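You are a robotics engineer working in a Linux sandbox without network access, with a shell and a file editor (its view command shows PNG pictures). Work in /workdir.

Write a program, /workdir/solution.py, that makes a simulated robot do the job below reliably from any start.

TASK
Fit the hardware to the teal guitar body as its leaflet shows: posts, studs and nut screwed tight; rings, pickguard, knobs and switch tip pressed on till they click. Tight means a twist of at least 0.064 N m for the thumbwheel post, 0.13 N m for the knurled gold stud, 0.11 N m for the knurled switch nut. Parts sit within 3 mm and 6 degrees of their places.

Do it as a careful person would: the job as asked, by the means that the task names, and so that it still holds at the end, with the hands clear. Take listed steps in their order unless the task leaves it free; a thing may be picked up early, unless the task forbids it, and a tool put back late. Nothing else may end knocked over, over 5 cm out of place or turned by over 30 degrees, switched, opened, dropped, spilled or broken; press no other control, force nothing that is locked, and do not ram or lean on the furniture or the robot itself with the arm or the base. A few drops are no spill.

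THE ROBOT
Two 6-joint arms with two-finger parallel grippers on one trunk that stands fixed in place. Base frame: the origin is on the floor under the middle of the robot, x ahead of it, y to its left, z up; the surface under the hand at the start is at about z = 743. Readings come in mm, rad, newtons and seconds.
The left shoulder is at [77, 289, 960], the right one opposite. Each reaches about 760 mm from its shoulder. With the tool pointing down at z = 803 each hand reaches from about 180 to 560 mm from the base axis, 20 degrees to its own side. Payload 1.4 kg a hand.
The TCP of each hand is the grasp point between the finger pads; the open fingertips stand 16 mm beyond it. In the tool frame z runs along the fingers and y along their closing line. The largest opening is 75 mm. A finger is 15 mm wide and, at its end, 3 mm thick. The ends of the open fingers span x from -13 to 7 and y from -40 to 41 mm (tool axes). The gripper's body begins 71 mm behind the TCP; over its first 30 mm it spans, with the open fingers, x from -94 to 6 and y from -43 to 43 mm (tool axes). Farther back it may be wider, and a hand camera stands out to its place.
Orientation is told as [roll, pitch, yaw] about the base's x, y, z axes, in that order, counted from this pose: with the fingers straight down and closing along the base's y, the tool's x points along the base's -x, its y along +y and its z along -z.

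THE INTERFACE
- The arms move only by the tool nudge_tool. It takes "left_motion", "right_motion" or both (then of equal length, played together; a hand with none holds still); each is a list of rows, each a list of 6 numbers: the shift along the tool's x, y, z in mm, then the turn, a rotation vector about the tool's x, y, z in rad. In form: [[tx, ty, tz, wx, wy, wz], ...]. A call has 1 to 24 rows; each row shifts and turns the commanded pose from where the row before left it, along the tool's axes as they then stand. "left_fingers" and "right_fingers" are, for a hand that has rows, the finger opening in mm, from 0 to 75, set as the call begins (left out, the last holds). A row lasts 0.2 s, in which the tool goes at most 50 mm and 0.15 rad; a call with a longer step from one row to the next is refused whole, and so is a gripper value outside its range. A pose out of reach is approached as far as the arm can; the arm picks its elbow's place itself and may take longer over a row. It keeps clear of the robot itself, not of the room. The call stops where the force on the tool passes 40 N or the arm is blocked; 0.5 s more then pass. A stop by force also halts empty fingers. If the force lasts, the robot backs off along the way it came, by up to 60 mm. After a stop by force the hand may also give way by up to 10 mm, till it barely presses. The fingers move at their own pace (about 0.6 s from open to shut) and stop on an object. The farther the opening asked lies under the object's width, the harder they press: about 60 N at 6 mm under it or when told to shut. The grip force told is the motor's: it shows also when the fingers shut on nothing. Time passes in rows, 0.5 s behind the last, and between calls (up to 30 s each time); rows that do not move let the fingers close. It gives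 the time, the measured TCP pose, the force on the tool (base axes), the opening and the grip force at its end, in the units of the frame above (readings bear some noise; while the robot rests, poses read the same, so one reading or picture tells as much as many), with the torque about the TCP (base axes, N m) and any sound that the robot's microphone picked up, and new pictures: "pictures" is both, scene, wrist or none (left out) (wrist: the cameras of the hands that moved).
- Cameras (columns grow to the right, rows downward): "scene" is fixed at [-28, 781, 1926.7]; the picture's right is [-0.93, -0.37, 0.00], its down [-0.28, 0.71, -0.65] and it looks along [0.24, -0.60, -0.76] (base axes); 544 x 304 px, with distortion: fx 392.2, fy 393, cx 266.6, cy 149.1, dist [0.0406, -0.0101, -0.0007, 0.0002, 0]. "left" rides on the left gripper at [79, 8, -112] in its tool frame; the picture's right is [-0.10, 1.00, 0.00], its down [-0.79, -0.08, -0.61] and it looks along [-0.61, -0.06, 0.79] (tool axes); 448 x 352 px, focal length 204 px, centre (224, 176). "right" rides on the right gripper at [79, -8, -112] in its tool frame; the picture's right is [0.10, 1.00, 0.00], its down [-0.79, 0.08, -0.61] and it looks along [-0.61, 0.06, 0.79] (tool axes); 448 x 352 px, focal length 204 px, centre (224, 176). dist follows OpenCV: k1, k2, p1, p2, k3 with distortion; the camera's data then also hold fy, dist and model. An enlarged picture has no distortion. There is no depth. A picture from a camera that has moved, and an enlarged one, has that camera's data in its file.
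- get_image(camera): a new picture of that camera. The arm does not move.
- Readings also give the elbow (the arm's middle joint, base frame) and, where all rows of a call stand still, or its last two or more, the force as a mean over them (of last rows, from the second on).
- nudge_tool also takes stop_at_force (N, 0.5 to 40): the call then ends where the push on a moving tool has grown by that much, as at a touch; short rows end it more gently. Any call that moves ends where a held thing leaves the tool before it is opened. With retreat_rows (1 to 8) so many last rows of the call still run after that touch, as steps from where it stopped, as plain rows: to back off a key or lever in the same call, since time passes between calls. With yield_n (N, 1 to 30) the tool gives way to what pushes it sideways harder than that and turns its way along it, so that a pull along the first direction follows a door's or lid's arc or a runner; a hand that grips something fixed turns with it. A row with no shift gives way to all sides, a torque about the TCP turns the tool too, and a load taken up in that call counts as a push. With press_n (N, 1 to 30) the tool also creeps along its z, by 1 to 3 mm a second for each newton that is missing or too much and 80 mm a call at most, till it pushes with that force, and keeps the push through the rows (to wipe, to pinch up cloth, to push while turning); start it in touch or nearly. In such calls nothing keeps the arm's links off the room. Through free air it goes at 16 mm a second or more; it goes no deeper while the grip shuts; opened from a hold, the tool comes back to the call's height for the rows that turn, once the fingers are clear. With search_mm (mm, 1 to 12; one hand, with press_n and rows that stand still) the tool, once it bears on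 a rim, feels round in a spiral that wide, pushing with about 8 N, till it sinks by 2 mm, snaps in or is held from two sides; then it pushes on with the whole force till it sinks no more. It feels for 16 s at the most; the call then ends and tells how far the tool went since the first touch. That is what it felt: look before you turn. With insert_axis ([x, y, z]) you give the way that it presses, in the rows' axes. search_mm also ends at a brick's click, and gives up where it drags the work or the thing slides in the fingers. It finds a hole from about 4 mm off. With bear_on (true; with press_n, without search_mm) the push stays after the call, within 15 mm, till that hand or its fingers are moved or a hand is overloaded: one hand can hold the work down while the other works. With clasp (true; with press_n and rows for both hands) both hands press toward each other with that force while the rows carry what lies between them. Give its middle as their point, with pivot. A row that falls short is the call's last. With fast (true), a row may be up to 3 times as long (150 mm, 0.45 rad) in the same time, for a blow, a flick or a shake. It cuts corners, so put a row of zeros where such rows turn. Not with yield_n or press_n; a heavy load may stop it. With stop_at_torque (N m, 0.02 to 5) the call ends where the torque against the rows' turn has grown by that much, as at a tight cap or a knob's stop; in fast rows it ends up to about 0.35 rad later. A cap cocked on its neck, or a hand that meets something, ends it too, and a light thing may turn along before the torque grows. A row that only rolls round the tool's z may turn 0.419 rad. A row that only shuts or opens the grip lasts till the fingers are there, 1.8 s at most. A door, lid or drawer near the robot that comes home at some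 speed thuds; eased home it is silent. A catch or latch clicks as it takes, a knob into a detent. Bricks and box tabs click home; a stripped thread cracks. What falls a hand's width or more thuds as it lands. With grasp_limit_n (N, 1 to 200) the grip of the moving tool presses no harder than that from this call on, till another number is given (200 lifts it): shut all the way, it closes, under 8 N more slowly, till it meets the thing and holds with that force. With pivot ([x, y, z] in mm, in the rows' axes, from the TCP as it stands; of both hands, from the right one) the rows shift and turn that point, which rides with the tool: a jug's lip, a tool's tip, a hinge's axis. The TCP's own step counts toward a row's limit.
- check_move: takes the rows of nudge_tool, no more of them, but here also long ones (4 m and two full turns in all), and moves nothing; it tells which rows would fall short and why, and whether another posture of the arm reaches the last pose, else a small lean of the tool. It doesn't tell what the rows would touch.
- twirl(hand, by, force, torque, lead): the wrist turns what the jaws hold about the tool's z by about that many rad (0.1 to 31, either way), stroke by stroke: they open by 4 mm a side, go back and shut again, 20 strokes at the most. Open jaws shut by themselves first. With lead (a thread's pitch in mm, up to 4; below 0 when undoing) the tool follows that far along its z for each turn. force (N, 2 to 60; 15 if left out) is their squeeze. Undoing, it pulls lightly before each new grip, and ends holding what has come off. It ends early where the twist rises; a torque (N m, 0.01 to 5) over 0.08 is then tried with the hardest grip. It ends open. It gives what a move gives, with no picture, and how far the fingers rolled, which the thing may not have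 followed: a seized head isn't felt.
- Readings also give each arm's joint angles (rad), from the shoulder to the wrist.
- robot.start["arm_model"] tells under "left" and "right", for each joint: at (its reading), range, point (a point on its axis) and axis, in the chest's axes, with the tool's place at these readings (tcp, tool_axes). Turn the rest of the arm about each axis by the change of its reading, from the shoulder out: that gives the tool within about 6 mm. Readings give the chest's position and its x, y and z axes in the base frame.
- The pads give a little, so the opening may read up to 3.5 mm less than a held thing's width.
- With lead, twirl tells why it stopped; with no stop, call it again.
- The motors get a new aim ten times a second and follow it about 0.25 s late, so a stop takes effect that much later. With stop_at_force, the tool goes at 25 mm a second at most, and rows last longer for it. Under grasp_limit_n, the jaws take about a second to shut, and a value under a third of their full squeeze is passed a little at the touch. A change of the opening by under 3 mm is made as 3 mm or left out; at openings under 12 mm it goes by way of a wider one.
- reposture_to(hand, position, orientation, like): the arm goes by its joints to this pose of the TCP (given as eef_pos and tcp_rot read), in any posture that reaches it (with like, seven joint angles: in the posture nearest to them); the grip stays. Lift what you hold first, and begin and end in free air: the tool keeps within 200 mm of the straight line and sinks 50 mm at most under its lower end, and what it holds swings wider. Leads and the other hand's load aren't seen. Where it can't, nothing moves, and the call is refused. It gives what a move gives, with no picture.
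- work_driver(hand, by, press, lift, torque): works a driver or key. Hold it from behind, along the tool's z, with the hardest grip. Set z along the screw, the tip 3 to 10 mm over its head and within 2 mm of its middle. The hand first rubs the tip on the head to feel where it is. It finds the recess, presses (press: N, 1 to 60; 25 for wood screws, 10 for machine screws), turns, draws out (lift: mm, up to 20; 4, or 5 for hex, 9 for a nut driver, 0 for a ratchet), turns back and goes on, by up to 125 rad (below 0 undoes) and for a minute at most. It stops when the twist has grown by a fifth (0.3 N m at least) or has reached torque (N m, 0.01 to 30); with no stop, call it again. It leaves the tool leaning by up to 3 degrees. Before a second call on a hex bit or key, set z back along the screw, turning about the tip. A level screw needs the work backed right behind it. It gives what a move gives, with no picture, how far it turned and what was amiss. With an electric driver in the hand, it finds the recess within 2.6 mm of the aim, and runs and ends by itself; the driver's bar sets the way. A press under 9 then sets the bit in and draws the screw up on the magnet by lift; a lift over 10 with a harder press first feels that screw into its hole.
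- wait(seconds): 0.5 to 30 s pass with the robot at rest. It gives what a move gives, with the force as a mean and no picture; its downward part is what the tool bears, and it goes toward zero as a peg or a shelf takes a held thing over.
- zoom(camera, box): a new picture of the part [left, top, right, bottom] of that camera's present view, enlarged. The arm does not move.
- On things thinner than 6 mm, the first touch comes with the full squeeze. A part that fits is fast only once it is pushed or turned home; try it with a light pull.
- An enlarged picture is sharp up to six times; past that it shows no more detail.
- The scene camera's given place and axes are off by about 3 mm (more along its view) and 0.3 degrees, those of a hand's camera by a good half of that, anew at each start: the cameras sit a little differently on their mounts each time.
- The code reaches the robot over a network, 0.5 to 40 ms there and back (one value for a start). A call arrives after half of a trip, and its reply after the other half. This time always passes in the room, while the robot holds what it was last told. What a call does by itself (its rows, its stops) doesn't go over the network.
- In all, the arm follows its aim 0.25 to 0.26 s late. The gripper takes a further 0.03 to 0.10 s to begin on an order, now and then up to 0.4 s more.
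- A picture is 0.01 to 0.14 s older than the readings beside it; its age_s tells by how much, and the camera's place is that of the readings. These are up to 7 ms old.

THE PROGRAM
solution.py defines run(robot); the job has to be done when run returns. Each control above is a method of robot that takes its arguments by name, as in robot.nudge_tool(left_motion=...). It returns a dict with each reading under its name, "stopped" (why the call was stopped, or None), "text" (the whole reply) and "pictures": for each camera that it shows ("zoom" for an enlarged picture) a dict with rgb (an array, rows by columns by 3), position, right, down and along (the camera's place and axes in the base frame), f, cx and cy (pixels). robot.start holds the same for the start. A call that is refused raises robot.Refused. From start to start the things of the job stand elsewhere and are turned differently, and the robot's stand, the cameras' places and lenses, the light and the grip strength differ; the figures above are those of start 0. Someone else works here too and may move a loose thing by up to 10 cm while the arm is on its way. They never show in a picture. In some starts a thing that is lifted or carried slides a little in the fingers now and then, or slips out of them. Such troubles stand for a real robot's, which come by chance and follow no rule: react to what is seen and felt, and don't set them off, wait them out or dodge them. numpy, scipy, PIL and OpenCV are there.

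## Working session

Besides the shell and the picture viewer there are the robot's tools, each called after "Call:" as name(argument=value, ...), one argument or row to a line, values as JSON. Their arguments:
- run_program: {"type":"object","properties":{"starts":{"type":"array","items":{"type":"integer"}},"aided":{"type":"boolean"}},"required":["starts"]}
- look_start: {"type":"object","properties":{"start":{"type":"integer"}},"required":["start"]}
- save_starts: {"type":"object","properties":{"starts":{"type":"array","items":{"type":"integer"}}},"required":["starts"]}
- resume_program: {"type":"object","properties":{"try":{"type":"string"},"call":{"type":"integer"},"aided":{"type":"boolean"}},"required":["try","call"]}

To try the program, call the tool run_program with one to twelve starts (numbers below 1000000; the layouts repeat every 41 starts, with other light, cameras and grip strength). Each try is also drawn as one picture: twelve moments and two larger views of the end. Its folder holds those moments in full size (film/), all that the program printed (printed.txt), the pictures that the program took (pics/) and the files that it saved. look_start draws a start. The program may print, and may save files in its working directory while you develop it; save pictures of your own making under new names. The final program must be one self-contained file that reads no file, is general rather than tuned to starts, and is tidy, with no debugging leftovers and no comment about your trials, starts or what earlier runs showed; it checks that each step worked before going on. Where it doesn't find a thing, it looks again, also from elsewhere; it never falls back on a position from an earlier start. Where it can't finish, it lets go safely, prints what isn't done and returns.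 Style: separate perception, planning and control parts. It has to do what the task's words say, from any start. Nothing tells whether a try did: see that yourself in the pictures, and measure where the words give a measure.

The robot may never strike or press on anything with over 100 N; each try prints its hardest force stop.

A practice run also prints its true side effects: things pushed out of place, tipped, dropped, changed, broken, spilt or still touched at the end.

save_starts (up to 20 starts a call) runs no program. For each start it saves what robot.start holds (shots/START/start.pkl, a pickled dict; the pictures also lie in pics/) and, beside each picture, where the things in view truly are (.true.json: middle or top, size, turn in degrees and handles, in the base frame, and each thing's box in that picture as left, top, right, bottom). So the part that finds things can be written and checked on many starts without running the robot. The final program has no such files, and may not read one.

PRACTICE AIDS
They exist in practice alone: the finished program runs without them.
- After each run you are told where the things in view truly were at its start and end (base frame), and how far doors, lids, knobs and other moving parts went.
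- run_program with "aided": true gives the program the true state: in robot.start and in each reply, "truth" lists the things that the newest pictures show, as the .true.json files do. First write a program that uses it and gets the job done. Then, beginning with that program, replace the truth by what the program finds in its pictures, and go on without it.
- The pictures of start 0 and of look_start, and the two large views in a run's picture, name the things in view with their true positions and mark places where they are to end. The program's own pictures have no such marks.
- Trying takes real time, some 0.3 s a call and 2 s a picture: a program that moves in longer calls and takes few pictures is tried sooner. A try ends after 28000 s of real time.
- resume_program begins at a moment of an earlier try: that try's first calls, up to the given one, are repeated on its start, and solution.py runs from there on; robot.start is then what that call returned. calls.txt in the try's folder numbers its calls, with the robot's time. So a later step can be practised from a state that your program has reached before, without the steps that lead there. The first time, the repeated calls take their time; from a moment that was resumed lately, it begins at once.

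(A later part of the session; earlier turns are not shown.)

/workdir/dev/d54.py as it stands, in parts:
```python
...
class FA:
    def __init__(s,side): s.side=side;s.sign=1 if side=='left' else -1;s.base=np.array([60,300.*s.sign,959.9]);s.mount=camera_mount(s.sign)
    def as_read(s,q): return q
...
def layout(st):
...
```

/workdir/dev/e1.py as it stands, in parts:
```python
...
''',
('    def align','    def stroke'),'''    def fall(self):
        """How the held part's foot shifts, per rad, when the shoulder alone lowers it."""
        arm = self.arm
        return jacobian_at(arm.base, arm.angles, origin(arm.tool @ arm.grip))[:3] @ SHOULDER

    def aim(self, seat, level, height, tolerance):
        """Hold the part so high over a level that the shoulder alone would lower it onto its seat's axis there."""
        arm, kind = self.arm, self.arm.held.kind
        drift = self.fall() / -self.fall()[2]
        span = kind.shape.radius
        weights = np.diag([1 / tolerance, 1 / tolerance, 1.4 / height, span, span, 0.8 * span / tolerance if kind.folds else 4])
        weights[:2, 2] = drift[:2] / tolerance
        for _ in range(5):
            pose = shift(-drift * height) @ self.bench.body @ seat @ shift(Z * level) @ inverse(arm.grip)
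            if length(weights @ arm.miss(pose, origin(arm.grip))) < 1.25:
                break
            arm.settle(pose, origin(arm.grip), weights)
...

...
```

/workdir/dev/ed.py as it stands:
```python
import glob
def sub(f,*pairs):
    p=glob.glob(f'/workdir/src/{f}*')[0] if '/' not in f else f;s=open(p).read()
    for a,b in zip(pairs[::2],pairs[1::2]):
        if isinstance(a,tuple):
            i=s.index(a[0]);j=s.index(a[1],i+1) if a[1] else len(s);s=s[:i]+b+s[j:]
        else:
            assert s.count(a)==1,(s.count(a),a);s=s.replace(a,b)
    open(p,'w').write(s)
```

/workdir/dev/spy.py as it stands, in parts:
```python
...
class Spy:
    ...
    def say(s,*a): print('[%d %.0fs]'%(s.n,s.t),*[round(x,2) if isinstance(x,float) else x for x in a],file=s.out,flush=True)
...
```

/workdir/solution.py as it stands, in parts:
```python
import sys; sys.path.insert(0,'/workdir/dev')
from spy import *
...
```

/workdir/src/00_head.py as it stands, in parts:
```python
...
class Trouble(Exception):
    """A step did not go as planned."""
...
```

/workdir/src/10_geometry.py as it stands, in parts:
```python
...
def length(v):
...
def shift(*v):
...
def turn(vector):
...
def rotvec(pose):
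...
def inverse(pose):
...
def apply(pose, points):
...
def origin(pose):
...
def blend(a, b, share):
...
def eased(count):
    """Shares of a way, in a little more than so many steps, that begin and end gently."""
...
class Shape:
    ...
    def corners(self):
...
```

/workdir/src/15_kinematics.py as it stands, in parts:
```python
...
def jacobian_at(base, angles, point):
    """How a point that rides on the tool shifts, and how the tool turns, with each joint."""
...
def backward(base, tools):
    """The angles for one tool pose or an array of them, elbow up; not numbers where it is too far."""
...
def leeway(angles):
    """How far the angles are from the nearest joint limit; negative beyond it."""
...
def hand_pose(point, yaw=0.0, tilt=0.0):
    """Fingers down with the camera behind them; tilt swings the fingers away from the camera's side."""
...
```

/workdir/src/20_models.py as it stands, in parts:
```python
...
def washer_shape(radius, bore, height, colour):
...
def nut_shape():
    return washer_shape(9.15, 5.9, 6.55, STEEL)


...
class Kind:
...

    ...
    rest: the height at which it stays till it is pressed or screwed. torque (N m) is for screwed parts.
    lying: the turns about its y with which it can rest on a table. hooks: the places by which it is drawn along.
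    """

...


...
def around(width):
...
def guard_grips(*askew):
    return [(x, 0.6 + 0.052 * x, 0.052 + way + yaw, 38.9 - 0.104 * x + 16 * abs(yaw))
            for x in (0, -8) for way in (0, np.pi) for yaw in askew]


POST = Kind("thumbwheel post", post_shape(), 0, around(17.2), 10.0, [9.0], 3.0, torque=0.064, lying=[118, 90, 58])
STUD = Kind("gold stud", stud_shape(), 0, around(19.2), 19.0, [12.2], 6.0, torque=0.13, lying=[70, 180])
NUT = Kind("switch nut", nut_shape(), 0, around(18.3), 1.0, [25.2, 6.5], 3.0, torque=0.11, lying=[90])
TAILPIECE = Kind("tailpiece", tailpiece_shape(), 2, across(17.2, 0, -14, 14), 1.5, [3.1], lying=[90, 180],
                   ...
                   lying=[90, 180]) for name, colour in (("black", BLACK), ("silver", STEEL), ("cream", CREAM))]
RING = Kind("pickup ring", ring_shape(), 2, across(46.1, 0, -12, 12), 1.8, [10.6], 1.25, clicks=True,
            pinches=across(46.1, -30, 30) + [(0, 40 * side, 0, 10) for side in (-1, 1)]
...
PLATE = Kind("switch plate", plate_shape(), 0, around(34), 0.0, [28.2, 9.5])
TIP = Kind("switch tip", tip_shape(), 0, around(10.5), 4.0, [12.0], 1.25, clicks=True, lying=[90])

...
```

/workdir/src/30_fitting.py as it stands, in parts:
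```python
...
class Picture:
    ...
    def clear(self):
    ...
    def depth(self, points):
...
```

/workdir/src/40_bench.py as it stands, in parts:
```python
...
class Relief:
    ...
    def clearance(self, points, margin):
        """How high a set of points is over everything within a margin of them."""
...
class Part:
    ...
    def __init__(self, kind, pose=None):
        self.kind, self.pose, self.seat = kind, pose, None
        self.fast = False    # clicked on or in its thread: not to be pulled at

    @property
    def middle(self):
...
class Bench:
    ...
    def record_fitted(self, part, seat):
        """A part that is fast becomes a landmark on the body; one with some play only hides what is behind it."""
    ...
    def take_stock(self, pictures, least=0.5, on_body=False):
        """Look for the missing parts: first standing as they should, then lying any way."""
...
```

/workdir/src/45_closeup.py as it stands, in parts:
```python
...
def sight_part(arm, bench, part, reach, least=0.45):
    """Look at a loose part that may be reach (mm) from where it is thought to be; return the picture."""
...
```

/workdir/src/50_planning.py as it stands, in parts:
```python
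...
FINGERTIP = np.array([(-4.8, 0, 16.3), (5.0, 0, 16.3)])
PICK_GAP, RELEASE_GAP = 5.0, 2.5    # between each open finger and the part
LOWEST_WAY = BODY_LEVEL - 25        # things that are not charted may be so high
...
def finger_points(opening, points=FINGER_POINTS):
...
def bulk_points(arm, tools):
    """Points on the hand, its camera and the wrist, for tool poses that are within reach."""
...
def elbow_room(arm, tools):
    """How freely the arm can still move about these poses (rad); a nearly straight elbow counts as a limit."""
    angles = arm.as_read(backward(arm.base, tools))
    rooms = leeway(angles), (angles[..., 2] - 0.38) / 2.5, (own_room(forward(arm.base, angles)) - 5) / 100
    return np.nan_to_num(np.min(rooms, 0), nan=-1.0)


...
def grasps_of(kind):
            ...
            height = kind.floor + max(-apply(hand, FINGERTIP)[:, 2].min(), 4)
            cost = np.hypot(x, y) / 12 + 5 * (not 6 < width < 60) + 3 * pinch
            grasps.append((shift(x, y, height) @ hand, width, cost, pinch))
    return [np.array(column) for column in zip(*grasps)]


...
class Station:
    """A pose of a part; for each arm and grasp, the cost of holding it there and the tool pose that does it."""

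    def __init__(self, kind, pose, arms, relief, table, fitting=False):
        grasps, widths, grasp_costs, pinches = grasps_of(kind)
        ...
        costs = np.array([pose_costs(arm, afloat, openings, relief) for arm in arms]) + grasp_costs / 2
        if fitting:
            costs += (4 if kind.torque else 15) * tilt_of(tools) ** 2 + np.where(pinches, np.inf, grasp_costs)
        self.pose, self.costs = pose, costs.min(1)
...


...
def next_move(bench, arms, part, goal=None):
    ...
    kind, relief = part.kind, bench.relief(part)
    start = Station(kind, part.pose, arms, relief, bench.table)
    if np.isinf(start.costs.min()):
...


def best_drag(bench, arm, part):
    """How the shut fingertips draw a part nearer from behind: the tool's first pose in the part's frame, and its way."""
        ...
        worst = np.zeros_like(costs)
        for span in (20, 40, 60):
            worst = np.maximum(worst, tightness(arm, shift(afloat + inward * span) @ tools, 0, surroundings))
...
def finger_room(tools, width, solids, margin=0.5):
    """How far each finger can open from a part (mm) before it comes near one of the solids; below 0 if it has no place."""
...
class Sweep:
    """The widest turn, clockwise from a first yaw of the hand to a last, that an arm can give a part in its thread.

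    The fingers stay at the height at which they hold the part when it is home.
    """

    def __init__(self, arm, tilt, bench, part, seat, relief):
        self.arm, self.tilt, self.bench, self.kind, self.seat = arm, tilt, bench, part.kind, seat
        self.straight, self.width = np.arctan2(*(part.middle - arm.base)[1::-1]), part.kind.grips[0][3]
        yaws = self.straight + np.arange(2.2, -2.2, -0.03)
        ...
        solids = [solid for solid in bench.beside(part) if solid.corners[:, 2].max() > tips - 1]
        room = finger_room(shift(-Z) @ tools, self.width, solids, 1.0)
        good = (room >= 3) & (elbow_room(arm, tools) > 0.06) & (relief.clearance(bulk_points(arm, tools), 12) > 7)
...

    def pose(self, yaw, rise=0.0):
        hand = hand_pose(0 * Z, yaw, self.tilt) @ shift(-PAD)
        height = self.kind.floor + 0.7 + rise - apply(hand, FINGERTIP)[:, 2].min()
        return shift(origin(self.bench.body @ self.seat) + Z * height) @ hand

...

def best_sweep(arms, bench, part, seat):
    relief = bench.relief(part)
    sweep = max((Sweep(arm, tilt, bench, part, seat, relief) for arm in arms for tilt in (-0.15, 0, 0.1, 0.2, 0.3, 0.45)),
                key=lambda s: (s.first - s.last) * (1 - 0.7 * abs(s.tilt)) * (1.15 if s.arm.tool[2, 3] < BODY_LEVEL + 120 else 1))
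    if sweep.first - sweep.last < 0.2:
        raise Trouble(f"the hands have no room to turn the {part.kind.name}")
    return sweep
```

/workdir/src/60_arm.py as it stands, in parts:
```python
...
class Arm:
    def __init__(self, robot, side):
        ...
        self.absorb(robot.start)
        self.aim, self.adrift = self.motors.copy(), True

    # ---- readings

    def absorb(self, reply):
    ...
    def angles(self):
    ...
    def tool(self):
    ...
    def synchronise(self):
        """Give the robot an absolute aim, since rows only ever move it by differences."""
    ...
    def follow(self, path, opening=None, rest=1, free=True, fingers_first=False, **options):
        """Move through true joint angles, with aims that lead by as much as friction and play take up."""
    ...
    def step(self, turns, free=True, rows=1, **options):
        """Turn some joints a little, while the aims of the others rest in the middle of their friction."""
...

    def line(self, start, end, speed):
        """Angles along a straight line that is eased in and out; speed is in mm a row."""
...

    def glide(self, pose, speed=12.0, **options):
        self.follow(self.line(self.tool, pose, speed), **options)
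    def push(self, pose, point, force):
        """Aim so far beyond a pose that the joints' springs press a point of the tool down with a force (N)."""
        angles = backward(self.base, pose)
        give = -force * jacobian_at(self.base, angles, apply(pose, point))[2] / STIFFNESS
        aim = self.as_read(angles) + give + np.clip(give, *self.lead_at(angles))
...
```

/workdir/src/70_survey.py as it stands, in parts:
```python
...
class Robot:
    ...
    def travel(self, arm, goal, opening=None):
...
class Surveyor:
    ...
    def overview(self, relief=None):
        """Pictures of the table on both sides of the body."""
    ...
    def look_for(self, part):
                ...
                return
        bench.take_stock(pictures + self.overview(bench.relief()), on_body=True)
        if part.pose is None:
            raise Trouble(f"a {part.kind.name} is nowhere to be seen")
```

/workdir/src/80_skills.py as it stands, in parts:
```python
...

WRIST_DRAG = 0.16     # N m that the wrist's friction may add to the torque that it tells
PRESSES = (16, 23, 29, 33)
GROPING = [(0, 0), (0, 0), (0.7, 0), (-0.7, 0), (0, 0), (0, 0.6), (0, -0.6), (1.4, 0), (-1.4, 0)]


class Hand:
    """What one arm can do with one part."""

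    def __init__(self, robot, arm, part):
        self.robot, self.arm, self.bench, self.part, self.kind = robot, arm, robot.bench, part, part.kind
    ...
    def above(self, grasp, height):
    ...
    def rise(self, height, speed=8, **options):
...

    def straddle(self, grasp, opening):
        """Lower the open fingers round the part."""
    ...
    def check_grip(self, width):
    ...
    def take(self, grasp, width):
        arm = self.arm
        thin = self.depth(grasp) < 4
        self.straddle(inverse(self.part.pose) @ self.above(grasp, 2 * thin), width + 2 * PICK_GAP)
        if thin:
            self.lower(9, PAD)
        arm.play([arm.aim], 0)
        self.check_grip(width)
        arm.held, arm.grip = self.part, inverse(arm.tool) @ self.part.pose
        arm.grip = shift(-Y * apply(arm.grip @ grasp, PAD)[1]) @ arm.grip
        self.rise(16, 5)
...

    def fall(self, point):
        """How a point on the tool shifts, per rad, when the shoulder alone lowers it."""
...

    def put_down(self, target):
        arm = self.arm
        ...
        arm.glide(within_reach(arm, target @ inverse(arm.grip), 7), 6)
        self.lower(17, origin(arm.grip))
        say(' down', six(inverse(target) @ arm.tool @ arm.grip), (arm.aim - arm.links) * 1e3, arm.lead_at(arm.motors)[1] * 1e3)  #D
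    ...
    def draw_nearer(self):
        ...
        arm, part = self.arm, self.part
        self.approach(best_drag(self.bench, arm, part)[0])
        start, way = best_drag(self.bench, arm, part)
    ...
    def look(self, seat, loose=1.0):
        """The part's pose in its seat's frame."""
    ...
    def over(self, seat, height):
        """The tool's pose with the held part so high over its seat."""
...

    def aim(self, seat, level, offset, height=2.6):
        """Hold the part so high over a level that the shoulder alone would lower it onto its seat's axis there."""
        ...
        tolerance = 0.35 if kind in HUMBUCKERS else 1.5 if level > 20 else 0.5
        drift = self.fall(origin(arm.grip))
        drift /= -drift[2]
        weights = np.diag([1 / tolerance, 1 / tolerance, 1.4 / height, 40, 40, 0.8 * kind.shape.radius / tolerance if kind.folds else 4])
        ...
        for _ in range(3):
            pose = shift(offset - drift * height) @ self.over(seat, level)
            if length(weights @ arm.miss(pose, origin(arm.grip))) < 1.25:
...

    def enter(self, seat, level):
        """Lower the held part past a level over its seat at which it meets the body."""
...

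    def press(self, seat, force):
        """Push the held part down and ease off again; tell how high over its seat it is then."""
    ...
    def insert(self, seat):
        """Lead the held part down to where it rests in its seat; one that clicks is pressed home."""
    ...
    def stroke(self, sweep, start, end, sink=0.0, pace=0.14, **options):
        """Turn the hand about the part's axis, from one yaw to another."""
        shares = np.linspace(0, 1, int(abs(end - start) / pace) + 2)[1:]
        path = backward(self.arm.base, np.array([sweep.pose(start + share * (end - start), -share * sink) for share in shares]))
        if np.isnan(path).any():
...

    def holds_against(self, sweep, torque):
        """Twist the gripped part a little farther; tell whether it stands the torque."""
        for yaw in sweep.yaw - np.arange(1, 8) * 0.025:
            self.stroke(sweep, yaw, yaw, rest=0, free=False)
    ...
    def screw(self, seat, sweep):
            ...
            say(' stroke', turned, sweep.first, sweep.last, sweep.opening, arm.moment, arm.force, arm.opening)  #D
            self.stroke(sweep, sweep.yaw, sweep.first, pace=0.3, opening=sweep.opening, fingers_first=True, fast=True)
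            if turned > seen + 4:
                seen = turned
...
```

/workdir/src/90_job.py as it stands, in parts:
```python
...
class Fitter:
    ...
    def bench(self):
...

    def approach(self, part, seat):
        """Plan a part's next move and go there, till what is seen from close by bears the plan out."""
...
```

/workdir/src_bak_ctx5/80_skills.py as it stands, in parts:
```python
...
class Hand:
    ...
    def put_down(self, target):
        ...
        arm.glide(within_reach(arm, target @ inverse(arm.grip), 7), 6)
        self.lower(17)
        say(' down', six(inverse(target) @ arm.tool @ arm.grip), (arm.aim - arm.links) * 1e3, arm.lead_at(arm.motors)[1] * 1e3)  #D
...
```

```bash
cd /workdir && cat > /tmp/e2.py <<'EOF'
import sys; sys.path.insert(0,'/workdir/dev')
from ed import sub
sub('20','washer_shape(9.15, 5.9, 6.55, STEEL)','washer_shape(9.62, 6.45, 7.05, STEEL)','around(18.3), 1.0,','around(19.2), 1.5,',
'lying=[118, 90, 58]','lying=[90, 118, 58]','1.8, [10.6], 1.25','1.8, [11.1], 1.25','4.0, [12.0], 1.25','4.0, [12.0], 4.5',
'for x in (0, -8) for way','for x in (0, -19, 19) for way',
'lying: the turns about its y with which it can rest on a table. hooks: the places by which it is drawn along.',
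'lying: the turns about its y with which it can rest on a table, the handiest first.\n    hooks: the places by which it is drawn along.')
sub('60','''                self.aim, self.adrift = self.motors.copy(), True
''','''                self.aim, self.adrift = self.motors.copy(), True
                if not reply["stopped"]:
                    self.synchronise()
''')
sub('40','''not to be pulled at
''','''not to be pulled at
        self.misses = []     # the grasps that have failed on it as it lies
''')
sub('50','(angles[..., 2] - 0.38) / 2.5','(angles[..., 2] - 0.53) / 2',
'''            cost = np.hypot(x, y) / 12 + 5 * (not 6 < width < 60) + 3 * pinch
''','''            if kind.shape.corners[:, 2].max() < kind.floor + 6:
                hand = shift(apply(turn(Z * yaw), X * np.interp(tilt, *CORNER_LEAD))) @ hand
            cost = np.hypot(x, y) / 12 + 5 * (not 6 < width < 60) + 3 * pinch
''',
'PICK_GAP, RELEASE_GAP =','CORNER_LEAD = (-0.2, 0, 0.2, 0.8), (-2, 0, 3, 4.5)    # by tilt: a thin part is held by the fingertips\' lower corner\nPICK_GAP, RELEASE_GAP =',
'table, fitting=False):','table, fitting=False, misses=()):',
'''        if fitting:
            costs +=''','''        for miss in misses:
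            apart = inverse(pose @ miss @ shift(PAD)) @ tools @ shift(PAD)
            same_way = np.trace(apart[..., :3, :3], axis1=-2, axis2=-1) > 1 + 2 * np.cos(0.4)
            costs += (np.linalg.norm(apart[..., :3, 3], axis=-1) < 10) * (4 + same_way)
        if fitting:
            costs +=''',
'start = Station(kind, part.pose, arms, relief, bench.table)','start = Station(kind, part.pose, arms, relief, bench.table, misses=part.misses)',
'for span in (20, 40, 60):','for span in (20, 40, 60) if kind.folds else (20,):',
'''    The fingers stay at the height at which they hold the part when it is home.
''','''    The fingers stay at the height at which they hold the part when it is home, and so far ahead of its axis.
''',
'''    def __init__(self, arm, tilt, bench, part, seat, relief):
        self.arm, self.tilt, self.bench, self.kind, self.seat = arm, tilt, bench, part.kind, seat
''','''    def __init__(self, arm, tilt, ahead, bench, part, seat, relief):
        self.arm, self.tilt, self.ahead, self.bench, self.kind, self.seat = arm, tilt, ahead, bench, part.kind, seat
''',
('        room = finger_room(shift(-Z)','        height = self.kind.floor'),'''        gaps, room = finger_room(shift(-Z) @ tools, self.width, solids, 3.5), elbow_room(arm, tools)
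        good = (gaps >= 3) & (room > 0.06) & (relief.clearance(bulk_points(arm, tools), 12) > 7)
        run = max((run[good[run]] for run in np.split(np.arange(len(yaws)), np.flatnonzero(~good))), key=len)
        self.worth = 0.0
        if len(run) > 6:
            self.first, self.last, self.opening = yaws[run[0]], yaws[run[-1]], self.width + 2 * gaps[run].min()
            self.worth = (self.first - self.last) * (1 - abs(tilt) - abs(ahead) / 40) * min(0.5 + 2.5 * room[run].mean(), 1)

    def pose(self, yaw, rise=0.0):
        hand = hand_pose(0 * Z, yaw, self.tilt) @ shift(-PAD - X * self.ahead)
''',
('def best_sweep',None),'''def best_sweep(arms, bench, part, seat):
    relief = bench.relief(part)
    sweeps = [Sweep(*way, bench, part, seat, relief) for way in product(arms, (-0.15, 0, 0.1, 0.2, 0.3, 0.45), (0, -3, 3))]
    sweep = max(sweeps, key=lambda s: s.worth * (1.15 if s.arm.tool[2, 3] < BODY_LEVEL + 120 else 1))
    if not sweep.worth:
        raise Trouble(f"the hands have no room to turn the {part.kind.name}")
    return sweep
''')
sub('70','''        bench.take_stock(pictures + self.overview(bench.relief()), on_body=True)
        if part.pose is None:
''','''        pictures += self.overview(bench.relief())
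        for each in bench.parts:
            if each.seat is None and not each.fast:
                each.pose = None
        bench.take_stock(pictures, on_body=True)
        if part.pose is None:
''')
sub('80',('GROPING =','\n\n\nclass Hand'),'RUB_RADIUS, RUB_TURNS = 3.5, 3',
('    def approach','    def straddle'),'''    def approach(self, grasp, width):
        """Look at the part from over a grasp, with the fingers out of the way if there is room for that."""
        pose = self.above(grasp, self.depth(grasp) + 36)
        roomy = self.bench.relief(self.part).clearance(apply(pose, finger_points(75)), 24) > 0
        self.robot.travel(self.arm, pose, 75 if roomy else width + 2 * PICK_GAP)
        sight_part(self.arm, self.bench, self.part, 18)

''',
'''        thin = self.depth(grasp) < 4
''','''        thin = self.depth(grasp) < 4
        self.part.misses.append(grasp)
''',
'''            self.lower(9, PAD)
''','''            arm.push(self.above(grasp, 0), PAD, 4)
''',
'''        self.check_grip(width)
        arm.held, arm.grip = self.part''','''        self.check_grip(width)
        self.part.misses.clear()
        arm.held, arm.grip = self.part''',
('    def fall(self','    def put_down'),'''    def fall(self):
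        """How the held part's foot shifts, per rad, when the shoulder alone lowers it."""
        arm = self.arm
        return jacobian_at(arm.base, arm.angles, origin(arm.tool @ arm.grip))[:3] @ SHOULDER

    def lower(self, depth):
        self.arm.step(SHOULDER * depth / -self.fall()[2], False, 4)

''',
'self.lower(17, origin(arm.grip))','self.lower(17)',
'drift = self.fall(origin(arm.grip))\n        drift /= -drift[2]','drift = self.fall() / -self.fall()[2]',
'self.approach(best_drag(self.bench, arm, part)[0])','self.approach(best_drag(self.bench, arm, part)[0], 0)',
'def aim(self, seat, level, offset, height=2.6):','def aim(self, seat, level, height=2.6):',
'shift(offset - drift * height)','shift(-drift * height)',
('    def enter','    def press'),'''    def rub(self, seat, level):
        """Lead the held part round in a spiral while it bears lightly on a level, for it to drop in."""
        shares = np.linspace(0, 1, 23)[1:]
        radii = RUB_RADIUS * np.interp(shares, (0, 0.8, 1), (0.2, 1, 0.1))
        spiral = [shift(apply(turn(Z * 2 * np.pi * RUB_TURNS * share), X * radius)) for share, radius in zip(shares, radii)]
        self.arm.follow(self.arm.through(spiral @ self.over(seat, level - 2.5)), free=False)

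    def is_past(self, seat, level):
        place = origin(self.look(seat))
        return place[2] < level - 1.8 and length(place[:2]) < 5

    def enter(self, seat, level):
        """Lower the held part past a level over its seat at which it meets the body."""
        arm = self.arm
        for _ in range(5):
            arm.glide(self.over(seat, level + 3.5), 5)
            self.look(seat)
            self.aim(seat, level)
            self.lower(arm.tool[2, 3] - self.over(seat, level - 6)[2, 3])
            for rubs in range(3):
                if rubs:
                    self.rub(seat, level)
                if self.is_past(seat, level):
                    return
                say(' MISSED')  #D
            self.rise(5, 3)
        raise Trouble(f"the {self.kind.name} does not go in")

''',
('        path = backward(self.arm.base, np.array([sweep','    def holds_against'),'''        self.arm.follow(self.arm.through([sweep.pose(start + share * (end - start), -share * sink) for share in shares]), **options)

''',
'WRIST_DRAG = 0.16 ','WRIST_DRAG = 0.2 ','np.arange(1, 8) * 0.025','np.arange(1, 11) * 0.025',
'''            self.stroke(sweep, sweep.yaw, sweep.first, pace=0.3, opening=sweep.opening, fingers_first=True, fast=True)
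''','''            self.stroke(sweep, sweep.yaw, sweep.first, pace=0.28, opening=sweep.opening, fingers_first=True, fast=True)
''')
sub('60',('    def line(self','    def glide'),'''    def through(self, poses):
        path = backward(self.base, np.array(poses))
        if leeway(self.as_read(path)).min() < -0.02:
            raise Trouble(f"a pose is out of the {self.side} arm's reach")
        return path

    def line(self, start, end, speed):
        """Angles along a straight line that is eased in and out; speed is in mm a row."""
        span = max(length(origin(end) - origin(start)), 150 * length(rotvec(end @ inverse(start))))
        return self.through([blend(start, end, share) for share in eased(span / speed)])

''','''        angles = backward(self.base, pose)
        give''','''        angles = self.through(pose)
        give''')
EOF
python /tmp/e2.py && cat > dev/d60.py <<'EOF'
from d54 import *
for a in arms: a.tool=shift(0,0,1000)
for bp,yaw in (((416,-180),-90),((370,-20),-100),((470,-226),-80),((470,0),-90),((370,-226),-90),((470,-110),-90)):
    b=layout(0);b.body=shift(*bp,785)@turn(Z*np.radians(yaw))
    for part,(k,seat) in zip(b.parts,STEPS):
        if k is STUD:
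            part.pose=b.body@seat@shift(Z*k.rest);t=time.time();s=best_sweep(arms,b,part,seat)
            say(bp,k.name[-4:],s.arm.side,s.tilt,s.ahead,s.first-s.last,s.worth,s.opening,time.time()-t)
        b.record_fitted(part,seat)
EOF
cd dev && python d60.py && python d54.py | cut -c1-110
```

```text
(416, -180) stud right 0.1 3 1.05 0.86 35.2 8.86
(416, -180) stud left 0.2 -3 0.75 0.54 35.2 9.64
(370, -20) stud left 0 3 1.02 0.94 35.2 9.22
(370, -20) stud left 0.2 -3 0.75 0.54 35.2 10.21
(470, -226) stud right 0.1 3 1.08 0.82 35.2 9.34
(470, -226) stud right 0.2 -3 0.75 0.54 35.2 10.53
(470, 0) stud left 0.1 3 1.05 0.87 35.2 9.48
(470, 0) stud left 0.2 -3 0.75 0.54 35.2 9.91
(370, -226) stud right 0 3 1.02 0.94 35.2 9.98
(370, -226) stud left 0.2 -3 0.75 0.54 35.2 10.65
(470, -110) stud left 0.3 3 1.14 0.71 35.2 8.92
(470, -110) stud left 0.2 -3 0.75 0.54 35.2 9.54
0 681 plan pickup ring n 493 total 17.27 pick 8.78 put 3.05 right tilt 0.87 0.87
3 562 plan tailpiece n 379 total 12.98 pick 4.55 put 3.48 left tilt -0.26 -0.26
3 683 plan gold stud n 120 total 11.07 pick 4.1 put 6.97 left tilt 0.86 0.86
3 637 plan pickup ring n 481 total 16.29 pick 6.86 put 4.66 right tilt 0.61 0.61
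4 the hands have no way to move the amber knob amber knob 722 -38
5 602 plan tailpiece n 397 total 15.01 pick 5.23 put 4.7 left tilt 0.61 0.61
6 585 plan pickup ring n 493 total 13.56 pick 4.43 put 3.93 right tilt 0.44 0.44
8 708 plan tailpiece n 307 total 18.25 pick 6.78 put 6.25 left tilt 0.87 0.87
9 557 plan bridge n 391 total 12.36 pick 4.45 put 3.04 left tilt -0.17 -0.17
9 the hands have no way to move the pickup ring pickup ring 731 82
9 569 plan pickguard n 841 total 11.32 pick 3.66 put 2.62 right tilt 0.52 0.52
10 594 plan pickup ring n 439 total 14.1 pick 4.54 put 4.26 right tilt 0.52 0.52
11 575 plan pickup ring n 463 total 13.25 pick 4.11 put 3.93 right tilt 0.44 0.44
12 606 plan tailpiece n 349 total 11.02 pick 3.44 put 2.47 left tilt 0.79 0.79
13 625 plan cream humbucker n 475 total 14.66 pick 5.21 put 4.45 right tilt 0.7 0.7
14 683 plan pickup ring n 457 total 19.76 pick 8.24 put 6.21 right tilt 0.87 0.87
15 560 plan pickup ring n 469 total 11.8 pick 4.23 put 2.47 right tilt 0.79 0.79
16 684 drag bridge -2.83 [-65.66   6.7    0.  ] tilt 0.84 side 0.74 [19.31 -9.74  5.61]
17 666 plan pickup ring n 409 total 18.21 pick 7.21 put 5.63 right tilt 0.79 0.79
18 695 plan pickup ring n 439 total 17.44 pick 7.41 put 5.22 right tilt 0.79 0.79
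19 716 plan tailpiece n 361 total 28.14 pick 11.86 put 10.89 left tilt 0.96 0.96
19 683 drag pickup ring -2.99 [-59.82  27.88   0.  ] tilt 0.72 side -0.66 [-2.46 16.28  2.09]
19 643 plan switch plate n 131 total 15.52 pick 8.12 put 2.99 right tilt 0.86 0.86
```

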